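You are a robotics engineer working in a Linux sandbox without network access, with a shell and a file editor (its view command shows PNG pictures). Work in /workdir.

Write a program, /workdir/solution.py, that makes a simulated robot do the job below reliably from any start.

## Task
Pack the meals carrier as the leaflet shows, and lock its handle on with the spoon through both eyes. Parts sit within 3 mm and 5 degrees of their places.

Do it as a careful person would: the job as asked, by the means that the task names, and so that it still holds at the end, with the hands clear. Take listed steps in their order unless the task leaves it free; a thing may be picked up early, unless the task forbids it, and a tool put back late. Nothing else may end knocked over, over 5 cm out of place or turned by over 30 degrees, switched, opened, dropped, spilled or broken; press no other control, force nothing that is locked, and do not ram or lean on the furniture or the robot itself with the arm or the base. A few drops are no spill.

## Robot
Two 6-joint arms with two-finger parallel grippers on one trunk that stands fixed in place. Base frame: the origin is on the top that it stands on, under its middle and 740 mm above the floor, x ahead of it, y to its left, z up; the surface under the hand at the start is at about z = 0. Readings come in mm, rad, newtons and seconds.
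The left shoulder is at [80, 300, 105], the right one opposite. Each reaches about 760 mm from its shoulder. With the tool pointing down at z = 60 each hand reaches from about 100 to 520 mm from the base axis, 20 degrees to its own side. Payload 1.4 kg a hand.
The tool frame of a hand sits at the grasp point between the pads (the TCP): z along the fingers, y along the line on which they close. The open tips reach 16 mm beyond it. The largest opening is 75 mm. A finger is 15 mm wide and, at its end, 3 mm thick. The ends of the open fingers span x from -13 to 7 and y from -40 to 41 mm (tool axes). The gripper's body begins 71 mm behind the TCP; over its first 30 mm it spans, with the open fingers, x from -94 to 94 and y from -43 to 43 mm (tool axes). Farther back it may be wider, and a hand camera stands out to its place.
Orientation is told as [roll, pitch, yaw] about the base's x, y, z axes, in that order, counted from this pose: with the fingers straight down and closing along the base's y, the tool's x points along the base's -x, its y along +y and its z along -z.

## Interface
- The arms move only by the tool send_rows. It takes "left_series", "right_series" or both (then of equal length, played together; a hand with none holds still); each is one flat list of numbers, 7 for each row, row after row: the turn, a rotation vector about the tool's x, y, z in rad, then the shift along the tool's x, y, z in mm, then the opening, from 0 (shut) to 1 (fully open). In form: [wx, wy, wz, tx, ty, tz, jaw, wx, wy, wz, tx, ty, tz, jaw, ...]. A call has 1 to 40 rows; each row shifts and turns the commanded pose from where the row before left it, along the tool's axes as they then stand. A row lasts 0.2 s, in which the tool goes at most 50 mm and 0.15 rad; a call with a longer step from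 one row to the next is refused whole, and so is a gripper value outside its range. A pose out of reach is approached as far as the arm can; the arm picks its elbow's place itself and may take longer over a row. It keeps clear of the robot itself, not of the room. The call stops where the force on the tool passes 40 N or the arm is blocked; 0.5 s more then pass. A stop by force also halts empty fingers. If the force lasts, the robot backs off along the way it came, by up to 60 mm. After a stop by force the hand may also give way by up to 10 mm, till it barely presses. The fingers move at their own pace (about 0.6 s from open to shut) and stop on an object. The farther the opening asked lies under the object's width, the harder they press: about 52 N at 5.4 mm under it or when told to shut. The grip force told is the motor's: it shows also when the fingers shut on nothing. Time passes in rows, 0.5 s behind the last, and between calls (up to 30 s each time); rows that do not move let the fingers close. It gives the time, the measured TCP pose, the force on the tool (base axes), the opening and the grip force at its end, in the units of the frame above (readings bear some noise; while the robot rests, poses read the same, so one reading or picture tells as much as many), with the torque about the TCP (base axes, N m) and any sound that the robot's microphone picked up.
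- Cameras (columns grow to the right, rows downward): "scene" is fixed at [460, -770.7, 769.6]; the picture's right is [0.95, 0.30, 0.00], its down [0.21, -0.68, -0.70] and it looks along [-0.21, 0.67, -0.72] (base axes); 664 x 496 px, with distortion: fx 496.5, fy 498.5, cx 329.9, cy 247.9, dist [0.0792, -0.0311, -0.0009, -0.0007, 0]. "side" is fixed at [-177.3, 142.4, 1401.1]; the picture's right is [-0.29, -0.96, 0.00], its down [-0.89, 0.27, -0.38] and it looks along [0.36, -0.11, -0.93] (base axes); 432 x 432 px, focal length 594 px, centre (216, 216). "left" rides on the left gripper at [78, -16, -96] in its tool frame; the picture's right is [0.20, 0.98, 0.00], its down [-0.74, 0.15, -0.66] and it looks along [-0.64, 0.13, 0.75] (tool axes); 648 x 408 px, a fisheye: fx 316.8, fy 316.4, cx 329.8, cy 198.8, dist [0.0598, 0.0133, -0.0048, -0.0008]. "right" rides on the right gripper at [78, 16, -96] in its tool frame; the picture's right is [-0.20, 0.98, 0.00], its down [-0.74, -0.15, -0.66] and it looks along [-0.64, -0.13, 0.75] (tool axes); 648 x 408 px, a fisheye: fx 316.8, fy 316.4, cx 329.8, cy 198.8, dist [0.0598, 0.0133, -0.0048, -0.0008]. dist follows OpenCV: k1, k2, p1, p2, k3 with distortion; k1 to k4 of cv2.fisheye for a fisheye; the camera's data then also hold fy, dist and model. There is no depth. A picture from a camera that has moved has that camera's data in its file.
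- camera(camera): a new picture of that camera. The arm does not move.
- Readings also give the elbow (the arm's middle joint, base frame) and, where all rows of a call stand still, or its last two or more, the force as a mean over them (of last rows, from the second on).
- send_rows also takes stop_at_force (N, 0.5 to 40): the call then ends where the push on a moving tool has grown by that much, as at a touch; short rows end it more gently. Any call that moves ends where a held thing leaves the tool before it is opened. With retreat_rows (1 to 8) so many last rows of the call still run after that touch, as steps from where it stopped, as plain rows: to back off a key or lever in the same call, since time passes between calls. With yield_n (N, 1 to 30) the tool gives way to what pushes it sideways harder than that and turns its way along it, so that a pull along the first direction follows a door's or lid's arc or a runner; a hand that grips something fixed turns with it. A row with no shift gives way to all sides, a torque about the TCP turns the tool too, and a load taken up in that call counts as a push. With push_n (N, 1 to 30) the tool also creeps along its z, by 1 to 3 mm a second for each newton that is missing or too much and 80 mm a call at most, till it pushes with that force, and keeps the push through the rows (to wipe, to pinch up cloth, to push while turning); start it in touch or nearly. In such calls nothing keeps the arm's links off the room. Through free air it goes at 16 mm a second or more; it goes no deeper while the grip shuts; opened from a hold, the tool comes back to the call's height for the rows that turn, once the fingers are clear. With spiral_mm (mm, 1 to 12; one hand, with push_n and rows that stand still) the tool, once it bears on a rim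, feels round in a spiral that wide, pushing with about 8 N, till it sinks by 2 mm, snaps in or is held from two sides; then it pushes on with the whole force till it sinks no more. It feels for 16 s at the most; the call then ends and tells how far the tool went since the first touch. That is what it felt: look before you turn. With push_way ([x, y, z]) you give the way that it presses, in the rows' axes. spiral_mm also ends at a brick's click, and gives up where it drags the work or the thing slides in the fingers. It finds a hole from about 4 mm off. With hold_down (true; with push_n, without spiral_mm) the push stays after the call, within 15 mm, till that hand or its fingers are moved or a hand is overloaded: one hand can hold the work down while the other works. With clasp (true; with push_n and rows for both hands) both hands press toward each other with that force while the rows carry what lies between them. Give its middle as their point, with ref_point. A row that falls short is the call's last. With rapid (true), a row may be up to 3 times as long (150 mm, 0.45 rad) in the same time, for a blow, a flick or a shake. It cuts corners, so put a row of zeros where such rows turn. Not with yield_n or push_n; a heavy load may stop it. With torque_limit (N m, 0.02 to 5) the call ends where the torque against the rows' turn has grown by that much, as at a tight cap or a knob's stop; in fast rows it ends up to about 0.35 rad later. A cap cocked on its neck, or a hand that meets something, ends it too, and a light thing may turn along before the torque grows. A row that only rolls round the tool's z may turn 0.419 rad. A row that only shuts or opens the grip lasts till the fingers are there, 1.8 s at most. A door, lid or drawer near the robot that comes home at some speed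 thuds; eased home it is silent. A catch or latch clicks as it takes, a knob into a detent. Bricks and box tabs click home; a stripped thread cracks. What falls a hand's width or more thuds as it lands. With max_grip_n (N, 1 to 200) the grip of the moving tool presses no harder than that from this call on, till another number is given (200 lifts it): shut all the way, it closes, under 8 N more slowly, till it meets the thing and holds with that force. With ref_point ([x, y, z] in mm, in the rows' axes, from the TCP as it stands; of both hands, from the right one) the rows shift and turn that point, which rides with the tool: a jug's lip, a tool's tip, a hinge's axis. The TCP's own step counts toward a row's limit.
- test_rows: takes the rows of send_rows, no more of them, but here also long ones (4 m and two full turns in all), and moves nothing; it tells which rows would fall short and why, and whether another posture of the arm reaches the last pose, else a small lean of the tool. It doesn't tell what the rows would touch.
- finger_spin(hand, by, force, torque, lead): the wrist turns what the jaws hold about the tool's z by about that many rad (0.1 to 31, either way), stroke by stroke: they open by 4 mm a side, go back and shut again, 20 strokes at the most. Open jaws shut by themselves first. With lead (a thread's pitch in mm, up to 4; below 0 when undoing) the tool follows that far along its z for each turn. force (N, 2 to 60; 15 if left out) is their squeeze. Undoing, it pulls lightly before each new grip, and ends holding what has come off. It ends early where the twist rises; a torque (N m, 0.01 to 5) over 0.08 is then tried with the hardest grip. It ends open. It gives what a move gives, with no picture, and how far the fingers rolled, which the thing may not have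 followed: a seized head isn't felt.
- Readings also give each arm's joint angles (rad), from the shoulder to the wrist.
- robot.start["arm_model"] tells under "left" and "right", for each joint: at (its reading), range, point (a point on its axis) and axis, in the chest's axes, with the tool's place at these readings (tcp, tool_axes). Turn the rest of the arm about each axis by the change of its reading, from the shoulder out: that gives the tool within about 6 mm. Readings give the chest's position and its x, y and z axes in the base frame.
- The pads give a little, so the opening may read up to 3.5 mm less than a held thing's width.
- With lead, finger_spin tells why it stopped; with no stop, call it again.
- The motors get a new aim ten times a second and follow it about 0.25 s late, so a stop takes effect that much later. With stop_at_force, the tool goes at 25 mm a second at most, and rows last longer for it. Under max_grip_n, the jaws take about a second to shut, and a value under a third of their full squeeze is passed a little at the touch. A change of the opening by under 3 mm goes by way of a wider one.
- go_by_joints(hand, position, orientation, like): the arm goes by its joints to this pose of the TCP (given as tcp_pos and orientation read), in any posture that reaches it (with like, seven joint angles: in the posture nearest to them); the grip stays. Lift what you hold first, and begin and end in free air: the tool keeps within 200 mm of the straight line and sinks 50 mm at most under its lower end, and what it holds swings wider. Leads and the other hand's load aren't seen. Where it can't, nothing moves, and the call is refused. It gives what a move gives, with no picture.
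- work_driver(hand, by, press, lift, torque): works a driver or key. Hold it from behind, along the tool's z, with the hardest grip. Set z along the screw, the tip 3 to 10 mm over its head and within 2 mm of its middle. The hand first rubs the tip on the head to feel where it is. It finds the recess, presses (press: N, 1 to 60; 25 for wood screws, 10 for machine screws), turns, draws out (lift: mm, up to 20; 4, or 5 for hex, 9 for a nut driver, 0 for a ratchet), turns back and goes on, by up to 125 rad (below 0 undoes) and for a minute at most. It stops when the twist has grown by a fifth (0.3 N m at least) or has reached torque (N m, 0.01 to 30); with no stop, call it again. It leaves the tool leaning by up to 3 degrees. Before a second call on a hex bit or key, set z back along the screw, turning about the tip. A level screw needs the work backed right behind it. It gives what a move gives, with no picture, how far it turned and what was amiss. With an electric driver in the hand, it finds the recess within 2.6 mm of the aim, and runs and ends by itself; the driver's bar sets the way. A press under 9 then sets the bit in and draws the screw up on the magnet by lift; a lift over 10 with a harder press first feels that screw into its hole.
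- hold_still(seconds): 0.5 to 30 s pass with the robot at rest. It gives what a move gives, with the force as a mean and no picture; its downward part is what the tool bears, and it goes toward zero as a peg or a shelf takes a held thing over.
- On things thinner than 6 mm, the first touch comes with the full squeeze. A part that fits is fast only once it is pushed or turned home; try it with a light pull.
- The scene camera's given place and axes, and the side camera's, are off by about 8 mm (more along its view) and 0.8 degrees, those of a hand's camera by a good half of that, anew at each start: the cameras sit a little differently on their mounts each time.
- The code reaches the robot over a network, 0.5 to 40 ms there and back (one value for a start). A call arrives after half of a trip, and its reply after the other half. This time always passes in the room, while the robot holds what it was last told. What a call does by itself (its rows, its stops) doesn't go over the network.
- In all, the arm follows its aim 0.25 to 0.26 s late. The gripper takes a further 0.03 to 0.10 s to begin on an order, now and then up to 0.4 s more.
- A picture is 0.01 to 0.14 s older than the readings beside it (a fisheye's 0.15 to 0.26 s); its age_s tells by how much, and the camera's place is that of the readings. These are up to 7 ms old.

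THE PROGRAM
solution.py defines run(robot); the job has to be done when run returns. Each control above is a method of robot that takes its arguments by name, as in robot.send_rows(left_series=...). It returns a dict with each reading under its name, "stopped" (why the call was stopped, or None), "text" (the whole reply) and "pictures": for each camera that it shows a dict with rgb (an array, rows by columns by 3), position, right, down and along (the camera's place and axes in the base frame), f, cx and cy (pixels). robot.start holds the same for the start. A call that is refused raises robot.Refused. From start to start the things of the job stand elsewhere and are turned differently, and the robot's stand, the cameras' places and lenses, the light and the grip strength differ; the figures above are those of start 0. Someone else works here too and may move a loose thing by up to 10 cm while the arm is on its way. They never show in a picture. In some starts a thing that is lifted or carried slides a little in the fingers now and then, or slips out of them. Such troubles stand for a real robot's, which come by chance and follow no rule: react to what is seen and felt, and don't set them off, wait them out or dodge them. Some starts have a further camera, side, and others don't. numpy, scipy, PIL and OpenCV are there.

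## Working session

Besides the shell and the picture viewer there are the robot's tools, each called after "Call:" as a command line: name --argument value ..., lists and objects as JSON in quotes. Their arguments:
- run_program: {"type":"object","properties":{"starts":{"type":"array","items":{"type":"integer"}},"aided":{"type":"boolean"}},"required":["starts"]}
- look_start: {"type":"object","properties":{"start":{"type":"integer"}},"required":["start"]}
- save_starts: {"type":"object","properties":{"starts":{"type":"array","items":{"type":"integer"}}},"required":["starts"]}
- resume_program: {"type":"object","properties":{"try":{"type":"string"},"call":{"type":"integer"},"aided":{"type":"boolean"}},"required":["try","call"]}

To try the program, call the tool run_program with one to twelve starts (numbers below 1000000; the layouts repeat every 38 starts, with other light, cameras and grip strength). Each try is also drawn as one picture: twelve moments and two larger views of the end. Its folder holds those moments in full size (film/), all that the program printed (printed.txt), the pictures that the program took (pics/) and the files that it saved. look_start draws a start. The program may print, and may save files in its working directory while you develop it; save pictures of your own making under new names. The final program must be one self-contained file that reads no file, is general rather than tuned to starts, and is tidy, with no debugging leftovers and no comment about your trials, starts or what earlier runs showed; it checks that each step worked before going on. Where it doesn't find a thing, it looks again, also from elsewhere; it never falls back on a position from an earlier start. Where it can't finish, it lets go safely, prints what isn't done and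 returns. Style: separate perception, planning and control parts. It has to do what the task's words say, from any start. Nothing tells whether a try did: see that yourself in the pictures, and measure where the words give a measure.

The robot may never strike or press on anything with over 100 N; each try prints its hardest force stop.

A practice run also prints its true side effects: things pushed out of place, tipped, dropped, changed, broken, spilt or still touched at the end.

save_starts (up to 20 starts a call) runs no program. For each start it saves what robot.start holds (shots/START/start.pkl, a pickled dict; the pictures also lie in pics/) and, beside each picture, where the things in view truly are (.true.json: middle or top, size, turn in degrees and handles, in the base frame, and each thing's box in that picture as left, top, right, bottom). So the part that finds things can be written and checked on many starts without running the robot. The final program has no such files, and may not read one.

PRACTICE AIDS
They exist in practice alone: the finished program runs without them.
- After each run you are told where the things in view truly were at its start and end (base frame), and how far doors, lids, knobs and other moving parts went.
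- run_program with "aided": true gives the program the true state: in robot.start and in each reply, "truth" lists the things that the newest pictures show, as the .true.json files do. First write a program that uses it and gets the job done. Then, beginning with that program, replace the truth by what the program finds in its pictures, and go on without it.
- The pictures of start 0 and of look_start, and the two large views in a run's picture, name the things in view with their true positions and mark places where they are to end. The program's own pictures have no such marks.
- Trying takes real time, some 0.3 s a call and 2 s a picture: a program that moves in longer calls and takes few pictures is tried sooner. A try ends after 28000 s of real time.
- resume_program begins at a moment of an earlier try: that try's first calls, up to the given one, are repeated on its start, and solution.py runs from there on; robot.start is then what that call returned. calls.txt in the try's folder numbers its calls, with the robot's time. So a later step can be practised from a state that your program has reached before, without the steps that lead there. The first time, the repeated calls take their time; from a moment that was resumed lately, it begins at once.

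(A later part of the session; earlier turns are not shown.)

```bash
cd /workdir && ls -la . src dev runs && wc -l src/* dev/*.py && cat build.py
```

```text
.:
total 112
drwxr-xr-x  8 agent agent  4096 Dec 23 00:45 .
drwxr-xr-x 22 root  root   4096 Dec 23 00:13 ..
-rw-r--r--  1 agent agent   487 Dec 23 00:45 build.py
drwxr-xr-x  2 agent agent  4096 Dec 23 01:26 dev
drwxr-xr-x  2 agent agent  4096 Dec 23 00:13 pics
drwxr-xr-x 12 agent agent  4096 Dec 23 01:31 runs
drwxr-xr-x 40 agent agent  4096 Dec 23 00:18 shots
-rw-r--r--  1 agent agent 75303 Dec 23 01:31 solution.py
drwxr-xr-x  2 agent agent  4096 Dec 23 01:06 src
drwxr-xr-x  3 agent agent  4096 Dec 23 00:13 start0

dev:
total 92068
drwxr-xr-x 2 agent agent     4096 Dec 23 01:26 .
drwxr-xr-x 8 agent agent     4096 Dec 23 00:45 ..
-rw-r--r-- 1 agent agent  1911742 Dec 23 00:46 a.png
-rw-r--r-- 1 agent agent      855 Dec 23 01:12 aided.py
-rw-r--r-- 1 agent agent    35275 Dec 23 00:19 all.txt
-rw-r--r-- 1 agent agent  5203500 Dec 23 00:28 b.png
-rw-r--r-- 1 agent agent  4766822 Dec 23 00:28 c.png
-rw-r--r-- 1 agent agent      698 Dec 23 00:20 cam0.py
-rw-r--r-- 1 agent agent    32483 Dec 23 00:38 cams20.pkl
-rw-r--r-- 1 agent agent    88095 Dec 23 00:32 cams5.pkl
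-rw-r--r-- 1 agent agent  5399952 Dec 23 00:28 d.png
-rw-r--r-- 1 agent agent     4609 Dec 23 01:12 devtools.py
-rw-r--r-- 1 agent agent     1131 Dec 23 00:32 dims.pkl
-rw-r--r-- 1 agent agent     1131 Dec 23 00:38 dims5.pkl
-rw-r--r-- 1 agent agent     1142 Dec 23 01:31 exp.py
-rw-r--r-- 1 agent agent     3084 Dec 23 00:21 expl.py
-rw-r--r-- 1 agent agent     2039 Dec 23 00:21 kin.py
-rw-r--r-- 1 agent agent  5076799 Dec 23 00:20 leaf.png
-rw-r--r-- 1 agent agent      253 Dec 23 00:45 lib.py
-rw-r--r-- 1 agent agent      422 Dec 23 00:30 lib0.py
-rw-r--r-- 1 agent agent      681 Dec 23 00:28 mont.py
-rw-r--r-- 1 agent agent     1271 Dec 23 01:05 o1
-rw-r--r-- 1 agent agent     1291 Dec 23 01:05 o2
-rw-r--r-- 1 agent agent     3100 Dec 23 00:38 off1.py
-rw-r--r-- 1 agent agent     2102 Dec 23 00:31 off2.py
-rw-r--r-- 1 agent agent     2067 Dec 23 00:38 off2b.py
-rw-r--r-- 1 agent agent     1892 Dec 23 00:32 off3.py
-rw-r--r-- 1 agent agent     2801 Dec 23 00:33 off4.py
-rw-r--r-- 1 agent agent 40132694 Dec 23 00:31 off_004_start5.pkl
-rw-r--r-- 1 agent agent 14959674 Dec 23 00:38 off_006_start20.pkl
-rw-r--r-- 1 agent agent  5296591 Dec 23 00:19 scenes0.png
-rw-r--r-- 1 agent agent  5350473 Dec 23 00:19 scenes12.png
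-rw-r--r-- 1 agent agent  4907248 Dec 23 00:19 scenes24.png
-rw-r--r-- 1 agent agent   965427 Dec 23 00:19 scenes36.png
-rw-r--r-- 1 agent agent     3514 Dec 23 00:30 shapes0.py
-rw-r--r-- 1 agent agent      480 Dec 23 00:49 sites.py
-rw-r--r-- 1 agent agent     2088 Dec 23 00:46 survey_opt.py
-rw-r--r-- 1 agent agent     1129 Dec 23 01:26 t.py
-rw-r--r-- 1 agent agent      458 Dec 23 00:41 t2.py
-rw-r--r-- 1 agent agent      179 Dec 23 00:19 truth.py

runs:
total 48
drwxr-xr-x 12 agent agent 4096 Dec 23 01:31 .
drwxr-xr-x  8 agent agent 4096 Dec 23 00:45 ..
drwxr-xr-x  4 agent agent 4096 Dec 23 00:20 003_start2
drwxr-xr-x  4 agent agent 4096 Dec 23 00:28 004_start5
drwxr-xr-x  4 agent agent 4096 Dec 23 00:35 005_start20
drwxr-xr-x  4 agent agent 4096 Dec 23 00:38 006_start20
drwxr-xr-x  4 agent agent 4096 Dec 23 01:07 007_start37
drwxr-xr-x  4 agent agent 4096 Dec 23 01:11 008_start37
drwxr-xr-x  4 agent agent 4096 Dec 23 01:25 009_start37
drwxr-xr-x  4 agent agent 4096 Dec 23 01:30 010_start17
drwxr-xr-x  4 agent agent 4096 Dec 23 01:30 010_start9
drwxr-xr-x  4 agent agent 4096 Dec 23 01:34 011_start37

src:
total 92
drwxr-xr-x 2 agent agent  4096 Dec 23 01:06 .
drwxr-xr-x 8 agent agent  4096 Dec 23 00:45 ..
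-rw-r--r-- 1 agent agent  5351 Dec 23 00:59 10_geometry.py
-rw-r--r-- 1 agent agent 10936 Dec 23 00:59 20_models.py
-rw-r--r-- 1 agent agent 10146 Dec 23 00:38 30_pictures.py
-rw-r--r-- 1 agent agent  8127 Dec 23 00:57 40_belief.py
-rw-r--r-- 1 agent agent  3361 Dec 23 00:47 42_sight.py
-rw-r--r-- 1 agent agent  9236 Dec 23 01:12 50_planner.py
-rw-r--r-- 1 agent agent  7804 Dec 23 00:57 52_grasps.py
-rw-r--r-- 1 agent agent  5837 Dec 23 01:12 60_control.py
-rw-r--r-- 1 agent agent  8742 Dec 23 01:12 70_job.py
   186 src/10_geometry.py
   244 src/20_models.py
   189 src/30_pictures.py
   173 src/40_belief.py
    77 src/42_sight.py
   187 src/50_planner.py
   155 src/52_grasps.py
   121 src/60_control.py
   207 src/70_job.py
    12 dev/aided.py
    16 dev/cam0.py
    70 dev/devtools.py
    18 dev/exp.py
    54 dev/expl.py
    40 dev/kin.py
     3 dev/lib.py
     4 dev/lib0.py
    10 dev/mont.py
    55 dev/off1.py
    36 dev/off2.py
    36 dev/off2b.py
    23 dev/off3.py
    45 dev/off4.py
    47 dev/shapes0.py
     8 dev/sites.py
    35 dev/survey_opt.py
    21 dev/t.py
     8 dev/t2.py
     6 dev/truth.py
  2086 total
import glob,sys,re
mode=sys.argv[1] if len(sys.argv)>1 else 'dev'
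src=''.join(open(f).read().rstrip('\n')+'\n\n\n' for f in sorted(glob.glob('/workdir/src/*.py'))).rstrip('\n')+'\n'
if mode=='final':
    src=''.join(l for l in src.splitlines(True) if not l.rstrip().endswith('# DEV'))
else:
    src+='\n\n'+open('/workdir/dev/devtools.py').read()
    for f in sys.argv[2:]: src+='\n\n'+open(f).read()
open('/workdir/solution.py','w').write(src)
print(mode,len(src.splitlines()),'lines')
```

```bash
cd /workdir && cat src/00* src/10_geometry.py src/20_models.py
```

```text
import copy
import itertools
from collections import namedtuple

import cv2
import numpy as np
from scipy.spatial import ConvexHull
from scipy.spatial.distance import cdist
from scipy.spatial.transform import Rotation

# =============================================================================
# Geometry and kinematics (mm, rad; poses are 4 x 4, twists are shift then turn)
# =============================================================================

HANDS = ("left", "right")
SIDE = {"left": 1, "right": -1}
OTHER = {"left": "right", "right": "left"}
UP = np.array([0.0, 0.0, 1.0])
FINGERS_DOWN = np.diag([-1.0, 1.0, -1.0])
JOINT_LOW = np.array([-2.583, -1.536, 0.035, -1.536, 0.035, -2.059])
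JOINT_HIGH = np.array([3.019, 2.059, 3.054, 1.536, 3.107, 2.059])
FULL_GAP = 75.0


def rot(vector):
    return cv2.Rodrigues(np.asarray(vector, float))[0]


def rotvec(R):
    return cv2.Rodrigues(np.ascontiguousarray(R, float))[0].ravel()


def rot_x(a):
    c, s = np.cos(a), np.sin(a)
    return np.array([[1, 0, 0], [0, c, -s], [0, s, c]])


def rot_y(a):
    c, s = np.cos(a), np.sin(a)
    return np.array([[c, 0, s], [0, 1, 0], [-s, 0, c]])


def rot_z(a):
    c, s = np.cos(a), np.sin(a)
    return np.array([[c, -s, 0], [s, c, 0], [0, 0, 1]])


def pose(R=None, p=(0, 0, 0)):
    T = np.eye(4)
    if R is not None:
        T[:3, :3] = R
    T[:3, 3] = p
    return T


def shift(x=0.0, y=0.0, z=0.0):
    return pose(p=(x, y, z))


def inverse(T):
    return pose(T[:3, :3].T, -T[:3, :3].T @ T[:3, 3])


def apply(T, points):
    return np.asarray(points, float) @ T[:3, :3].T + T[:3, 3]


def unit(v):
    return v / np.maximum(np.linalg.norm(v, axis=-1, keepdims=True), 1e-12)


def wrap(angle, period=2 * np.pi):
    return (angle + period / 2) % period - period / 2


def yaw_of(T):
    return np.arctan2(T[1, 0], T[0, 0])


def tilt_of(T):
    return np.arccos(np.clip(T[2, 2], -1, 1))


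def skew(v):
    return np.array([[0, -v[2], v[1]], [v[2], 0, -v[0]], [-v[1], v[0], 0]])


def screw_matrix(turn):
    angle, K = max(np.linalg.norm(turn), 1e-4), skew(turn)
    return np.eye(3) + (1 - np.cos(angle)) / angle**2 * K + (angle - np.sin(angle)) / angle**3 * K @ K


def exp_twist(twist):
    return pose(rot(twist[3:]), screw_matrix(twist[3:]) @ twist[:3])


def log_pose(T):
    turn = rotvec(T[:3, :3])
    return np.r_[np.linalg.solve(screw_matrix(turn), T[:3, 3]), turn]


def adjoint(T):
    A = np.zeros((6, 6))
    A[:3, :3] = A[3:, 3:] = T[:3, :3]
    A[:3, 3:] = skew(T[:3, 3]) @ T[:3, :3]
    return A


def gap_between(A, B):
    """Distance and angle between two poses."""
    cosine = (np.sum(A[:3, :3] * B[:3, :3]) - 1) / 2
    return np.linalg.norm(A[:3, 3] - B[:3, 3]), np.arccos(np.clip(cosine, -1, 1))


def blend(A, B, t):
    R = A[:3, :3] @ rot(t * rotvec(A[:3, :3].T @ B[:3, :3]))
    return pose(R, A[:3, 3] + t * (B[:3, 3] - A[:3, 3]))


def straight(A, B, step, turn=0.1):
    """Poses along the straight way from A (left out) to B."""
    distance, angle = gap_between(A, B)
    count = max(1, int(np.ceil(max(distance / step, angle / turn))))
    return [blend(A, B, k / count) for k in range(1, count + 1)]


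def arm_base(hand):
    return np.array([60.0, 300.0 * SIDE[hand], 105.0])


def link_poses(hand, q):
    """Poses of the six links and of the tool."""
    s = SIDE[hand]
    steps = (
        pose(rot_z(-s * q[0]), arm_base(hand)),
        pose(rot_y(q[1]), (20, 0, 0)),
        pose(rot_y(q[2]), (0, 0, 264)),
        pose(rot_y(q[3]), (-60, 0, 245)),
        pose(rot_x(-s * (q[4] - np.pi / 2)), (0, 0, 74)),
        pose(rot_z(-s * q[5])),
        shift(44, 0, 166.3),
    )
    return list(itertools.accumulate(steps, np.matmul))


def tool_pose(hand, q):
    return link_poses(hand, q)[-1]


def joint_twists(hand, q):
    """Base-frame twist of the tool for a unit turn of each joint (6 x 6)."""
    s, links = SIDE[hand], link_poses(hand, q)
    columns = zip(links, (2, 1, 1, 1, 0, 2), (-s, 1, 1, 1, -s, -s))
    axes = np.array([T[:3, k] * sign for T, k, sign in columns])
    origins = np.array([T[:3, 3] for T in links[:6]])
    return np.hstack([np.cross(origins, axes), axes]).T


def solve_joints(hand, T):
    """Elbow-up joint angles of a tool pose, limits unchecked; None beyond the arm's length."""
    s = SIDE[hand]
    wrist = apply(T, (-44, 0, -166.3)) - arm_base(hand)
    swing = np.arctan2(wrist[1], wrist[0])
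    R = rot_z(-swing) @ T[:3, :3]
    lean = -np.arcsin(np.clip(R[1, 2], -1, 1))
    pitch = np.arctan2(R[0, 2], R[2, 2]) % (2 * np.pi)
    roll = yaw_of(rot_x(-lean) @ rot_y(-pitch) @ R)
    out = np.hypot(wrist[0], wrist[1]) - 20 - 74 * np.sin(pitch)
    up = wrist[2] - 74 * np.cos(pitch)
    upper, fore = 264.0, np.hypot(60, 245)
    cosine = (out**2 + up**2 - upper**2 - fore**2) / (2 * upper * fore)
    if abs(cosine) > 0.99:
        return None
    bend = np.arccos(cosine)
    shoulder = np.arctan2(out, up) - np.arctan2(fore * np.sin(bend), upper + fore * cosine)
    elbow = bend + np.arctan2(60, 245)
    return np.array([-s * swing, shoulder, elbow, pitch - shoulder - elbow, np.pi / 2 - s * lean, -s * roll])


def joint_margin(q):
    """How far a posture is from the nearest joint limit or from the stretched elbow."""
    if q is None:
        return -1.0
    return min((q - JOINT_LOW).min(), (JOINT_HIGH - q).min(), (q[2] - 0.45) / 2)


# =============================================================================
# Models: the shapes of the parts and of the robot
# =============================================================================

SKIN = 0.2  # solids hide this much less than they fill, so that their own edges stay in view


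class Hull:
    """A convex solid."""

    def __init__(self, corners):
        planes = np.unique(ConvexHull(corners).equations.round(6), axis=0)
        self.normals, self.offsets = planes[:, :3].T, planes[:, 3]

    def distance(self, points):
        return (points @ self.normals + self.offsets).max(-1)

    def hides(self, points, eye):
        rate = (eye - points) @ self.normals + 1e-9
        t = -(points @ self.normals + self.offsets + SKIN) / rate
        return np.where(rate < 0, t, 0).max(1, initial=0) < np.where(rate > 0, t, 1).min(1, initial=1)


class Box(Hull):
    def __init__(self, xs, ys, zs):
        corners = np.array(list(itertools.product(xs, ys, zs)), float)
        super().__init__(corners)
        self.middle, self.half = corners.mean(0), np.ptp(corners, axis=0) / 2

    def distance(self, points):
        excess = np.abs(points - self.middle) - self.half
        return np.linalg.norm(np.maximum(excess, 0), axis=-1) + np.minimum(excess.max(-1), 0)


class Tube:
    """An upright tube, or a full cylinder if it has no bore."""

    def __init__(self, radius, bottom, top, bore=-np.inf):
        self.radius, self.bottom, self.top, self.bore = radius, bottom, top, bore

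    def distance(self, points):
        r, z = np.hypot(points[..., 0], points[..., 1]), points[..., 2]
        a, b = np.maximum(r - self.radius, self.bore - r), np.maximum(z - self.top, self.bottom - z)
        return np.hypot(np.maximum(a, 0), np.maximum(b, 0)) + np.minimum(np.maximum(a, b), 0)

    def hides(self, points, eye):
        ray = eye - points + 1e-9
        ends = (np.array([self.bottom + SKIN, self.top - SKIN]) - points[:, 2:]) / ray[:, 2:]
        first, last = np.clip(np.sort(ends, axis=1), 0, 1).T
        nearest = np.clip(-(points * ray)[:, :2].sum(1) / (ray * ray)[:, :2].sum(1), first, last)
        r = [np.linalg.norm((points + t[:, None] * ray)[:, :2], axis=1) for t in (nearest, first, last)]
        return (first < last) & (r[0] < self.radius - SKIN) & (np.maximum(r[1], r[2]) > self.bore + SKIN)


class Shape:
    """A rigid thing: edge points with tangents, the solids that fill it, and its footprint's radius."""

    def __init__(self, edges, solids, radius, symmetry=0.0):
        edges = np.vstack(edges)
        self.points, self.tangents = edges[:, :3], edges[:, 3:]
        self.solids, self.radius = solids, radius
        self.symmetry = symmetry  # the least turn that leaves it looking the same; 0 if round

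    def distance(self, points):
        return np.min([solid.distance(points) for solid in self.solids], axis=0)

    def hides(self, points, eye):
        return np.any([solid.hides(points, eye) for solid in self.solids], axis=0)


def ellipse(x, a, b, z, angles):
    c, s = np.cos(angles), np.sin(angles)
    return np.c_[x + a * c, b * s, z + 0 * c, unit(np.c_[-a * s, b * c, 0 * c])]


def circle(radius, z, count):
    return ellipse(0, radius, radius, z, np.arange(count) * 2 * np.pi / count)


def polyline(corners, counts):
    """So many edge points on each side; one count more than sides closes the line."""
    corners, sides = np.array(corners, float), []
    for a, b, count in zip(corners, np.roll(corners, -1, 0), counts):
        inset = min(0.3, 1.5 / np.linalg.norm(b - a))
        t = np.linspace(inset, 1 - inset, count)[:, None]
        sides.append(np.c_[a + t * (b - a), np.tile(unit(b - a), (count, 1))])
    return np.vstack(sides)


def flat_polyline(corners, z, counts):
    return polyline([(x, y, z) for x, y in corners], counts)


def twice(edges):
    """The edges and their copy after half a turn."""
    return np.vstack([edges, edges * (-1, -1, 1, -1, -1, 1)])


TIN_RADIUS, TIN_BORE, TIN_HEIGHT, TIN_FOOT = 52.0, 49.65, 47.0, 5.5
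TIN_FLOOR, FOOD_LEVEL, PICKLE_LEVEL = 4.0, 25.0, 20.0
STRAP_INSIDE, STRAP_OUTSIDE, STRAP_TOP = 57.1, 60.1, 221.0
EYE_BOTTOM, EYE_TOP = 202.0, 208.0
SPOON_TIP, SPOON_BOWL, SPOON_BOTTOM, SPOON_TOP = -104.0, 83.0, 24.0, 26.4


def tin_shape(level):
    edges = [circle(TIN_RADIUS, TIN_HEIGHT, 72), circle(TIN_BORE, TIN_HEIGHT, 72), circle(TIN_RADIUS, TIN_FOOT, 36)]
    return Shape(edges, [Tube(TIN_RADIUS, TIN_FOOT, TIN_HEIGHT, TIN_BORE), Tube(TIN_BORE, 0, level)], TIN_RADIUS)


def frame_shape():
    edges, solids = [circle(56, 9.5, 72), circle(50.6, 9.5, 48)], [Tube(56, 0, 9.5, 50.6), Tube(56, 0, 4)]
    strap = [(-10, 10), (-10, 213), (-5, STRAP_TOP), (5, STRAP_TOP), (10, 213), (10, 10)]
    eye = [(-6.2, EYE_BOTTOM), (6.2, EYE_BOTTOM), (6.2, EYE_TOP), (-6.2, EYE_TOP)]
    for x in (STRAP_INSIDE, STRAP_OUTSIDE):
        edges.append(twice(polyline([(x, y, z) for y, z in strap], (24, 3, 3, 3, 24))))
        edges.append(twice(polyline([(x, y, z) for y, z in eye], (4, 2, 4, 2))))
    for xs in ((STRAP_INSIDE, STRAP_OUTSIDE), (-STRAP_INSIDE, -STRAP_OUTSIDE)):
        solids += [Box(xs, (-10, 10), (0, EYE_BOTTOM)), Box(xs, (-6.2, 6.2), (EYE_TOP, STRAP_TOP)),
                   Box(xs, (-10, -6.2), (0, 213)), Box(xs, (6.2, 10), (0, 213))]
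    return Shape(edges, solids, 61, np.pi)


def handle_shape():
    plate = [(10, -38), (10, -16), (70, -16), (70, 16), (10, 16), (10, 38), (-10, 38)]
    slot = [(55.45, -11.4), (61.6, -11.4), (61.6, 11.4), (55.45, 11.4)]
    edges = [twice(flat_polyline(plate, 3, (5, 14, 8, 14, 5, 4))), twice(flat_polyline(slot, 3, (2, 5, 2, 5)))]
    solids = [Box((-70, 70), (-16, 16), (0, 3)), Box((-10, 10), (-38, 38), (0, 3)),
              Box((-8, 8), (-23, 23), (44, 60)), Box((-3, 3), (-35, 35), (48, 56)),
              Box((-3, 3), (30, 37), (0, 52)), Box((-3, 3), (-37, -30), (0, 52))]
    return Shape(edges, solids, 72, np.pi)


def spoon_shape():
    shank = [(60, 4.5), (-94, 4.5), (SPOON_TIP, 1.8), (SPOON_TIP, -1.8), (-94, -4.5), (60, -4.5)]
    edges = [flat_polyline(shank, SPOON_TOP, (30, 3, 2, 3, 30)),
             ellipse(SPOON_BOWL, 21, 14.5, 26.6, np.linspace(-2.6, 2.6, 24))]
    zs = (SPOON_BOTTOM, SPOON_TOP)
    return Shape(edges, [Box((SPOON_TIP, 62), (-4.5, 4.5), zs), Box((64, 102), (-13, 13), zs)], 104, 2 * np.pi)


def rest_shape():
    top = flat_polyline([(47, -20), (57, -20), (57, 20), (47, 20)], SPOON_BOTTOM, (3, 8, 3, 8))
    base = flat_polyline([(60, -20), (60, 20), (-60, 20)], 5, (8, 24))
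    solids = [Box((-60, 60), (-20, 20), (0, 5)), Box((47, 57), (-20, 20), (0, SPOON_BOTTOM)),
              Box((-57, -47), (-20, 20), (0, SPOON_BOTTOM))]
    return Shape([twice(top), twice(base)], solids, 64, np.pi)


def leaflet_shape():
    face = [(-210.4, -96, 5), (210.4, -96, 5), (210.4, 54, 266), (-210.4, 54, 266)]
    stand = [(x, y, 0) for x in (-210.4, 210.4) for y in (-96, 96)]
    return Shape([polyline(face, (50, 40, 50, 40))], [Hull(face + stand)], 232, 2 * np.pi)


SHAPES = {
    "frame": frame_shape(),
    "rice tin": tin_shape(FOOD_LEVEL),
    "dal tin": tin_shape(FOOD_LEVEL),
    "curry tin": tin_shape(FOOD_LEVEL),
    "empty tin": tin_shape(TIN_FLOOR),
    "cup": Shape([circle(23.8, 27, 40), circle(22.9, 27, 40)],
                 [Tube(23.8, 0, 27, 22.9), Tube(23.8, 0, PICKLE_LEVEL)], 24),
    "lid": Shape([circle(53.4, 7.5, 80), circle(18, 24, 28)], [Tube(53.4, 4, 7.5), Tube(18, 0, 24)], 54),
    "handle": handle_shape(),
    "spoon": spoon_shape(),
    "rest": rest_shape(),
    "leaflet": leaflet_shape(),
}
TINS = ("rice tin", "dal tin", "curry tin", "empty tin")
PACKING_ORDER = TINS + ("cup", "lid", "handle", "spoon")
MAST = Shape([circle(48, 45, 8)], [Tube(54, 0, 140), Tube(34, 0, 1500)], 54)

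# A finger in tool axes, y counted from its pad.
FINGER_OUTLINE = [(8.24, 19.1, -46.15), (8.36, 9.76, -24.15), (8.04, 6.06, -14.15), (8.16, 4.29, -4.15),
                  (8.21, 1.41, 11.35), (7.6, -1.17, 11.35), (-2.66, -1.25, 11.35), (-16.61, -1.15, -4.15),
                  (-34.87, 0.16, -24.15), (-47.55, 1.0, -38.15)]
# Its cross-sections: z, back and front x, thickness.
FINGER_SECTIONS = np.array([(-66, -90, 10, 25), (-50, -88, 10, 24), (-44, -62, 9, 20), (-36, -47, 9, 16),
                            (-22, -35, 9, 11), (-10, -24, 8, 7), (0, -15, 8, 5), (7, -12, 8, 4), (14, -9, 8, 4)])
FINGER = Hull([(x, y, z) for z, back, front, thick in FINGER_SECTIONS
               for x in (back - 1, front + 1.5) for y in (-2.5, thick + 1)])
RAIL = Box((-96, 8), (-48, 48), (-88, -66))


def finger_edges():
    edges = polyline(FINGER_OUTLINE, (8, 4, 4, 5, 3, 4, 6, 6, 4)) + (0, FULL_GAP / 2, 0, 0, 0, 0)
    edges = np.vstack([edges, edges * (1, -1, 1, 1, -1, 1)])
    return edges[:, :3], edges[:, 3:]


def gripper_hides(points, eye, gap):
    """Which points, in tool axes, the fingers and their rail hide from an eye."""
    hidden = RAIL.hides(points, eye)
    for mirror in ((1, 1, 1), (1, -1, 1)):
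        hidden |= FINGER.hides(points * mirror - (0, gap / 2, 0), eye * mirror - (0, gap / 2, 0))
    return hidden


def camera_mount(hand):
    s = SIDE[hand]
    axes = [[0.2029 * s, 0.9792, 0], [-0.7386, 0.1531 * s, -0.6565], [-0.6428, 0.1332 * s, 0.7544]]
    return pose(rot(rotvec(np.transpose(axes))), (78.2, -16.2 * s, -96.7))


# Balls are rows of x, y, z and radius.
FINGER_BALLS = np.array([(x, thick / 2, z, thick / 2) for z, back, front, thick in FINGER_SECTIONS
                         for x in np.linspace(back + thick / 2, front - thick / 2, 4)])
LINK_BALLS = (
    np.array([(0, 0, -60, 50), (20, 0, 0, 50)]),
    np.array([(0, 0, z, 36) for z in (55, 100, 145, 190)] + [(0, 0, 230, 44), (0, 0, 264, 48)]),
    np.array([(-50, 0, 40, 46)] + [(-60, 0, z, 36) for z in (80, 120, 160, 200)] + [(-60, 0, 245, 44)]),
    np.array([(-50, 0, 25, 34), (-45, 0, 74, 36), (-80, 0, 74, 36)]),
    np.array([(0, 0, 0, 38), (0, 0, 35, 33), (0, 0, 60, 32)]),
)
RAIL_BALLS = np.array([(x, y, -78, 9) for x in np.linspace(-87, -7, 7) for y in np.linspace(-36, 36, 6)])
CAMERA_BALLS = np.array([(86, -18, -106, 22)] + [(x, -0.18 * (x + 15), -111, 8) for x in range(-10, 70, 12)])


def moved_balls(T, balls):
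    return np.concatenate([apply(T, balls[:, :3]), balls[:, 3:]], axis=1)


def finger_balls(tool, gap):
    balls = FINGER_BALLS + (0, gap / 2, 0, 0)
    return moved_balls(tool, np.vstack([balls, balls * (1, -1, 1, 1)]))


def palm_balls(hand, tool):
    return moved_balls(tool, np.vstack([RAIL_BALLS, CAMERA_BALLS * (1, SIDE[hand], 1, 1)]))


def link_balls(links):
    return np.vstack([moved_balls(T, balls) for T, balls in zip(links, LINK_BALLS)])


def balls_hide(balls, points, eye):
    ray, centres = points - eye, balls[:, :3] - eye
    length = np.linalg.norm(ray, axis=1, keepdims=True)
    ahead = ray @ centres.T / length
    t = np.clip(ahead, 0, length)
    return ((centres**2).sum(1) - 2 * t * ahead + t**2 < balls[:, 3] ** 2).any(1)

cat: 'src/00*': No such file or directory
```

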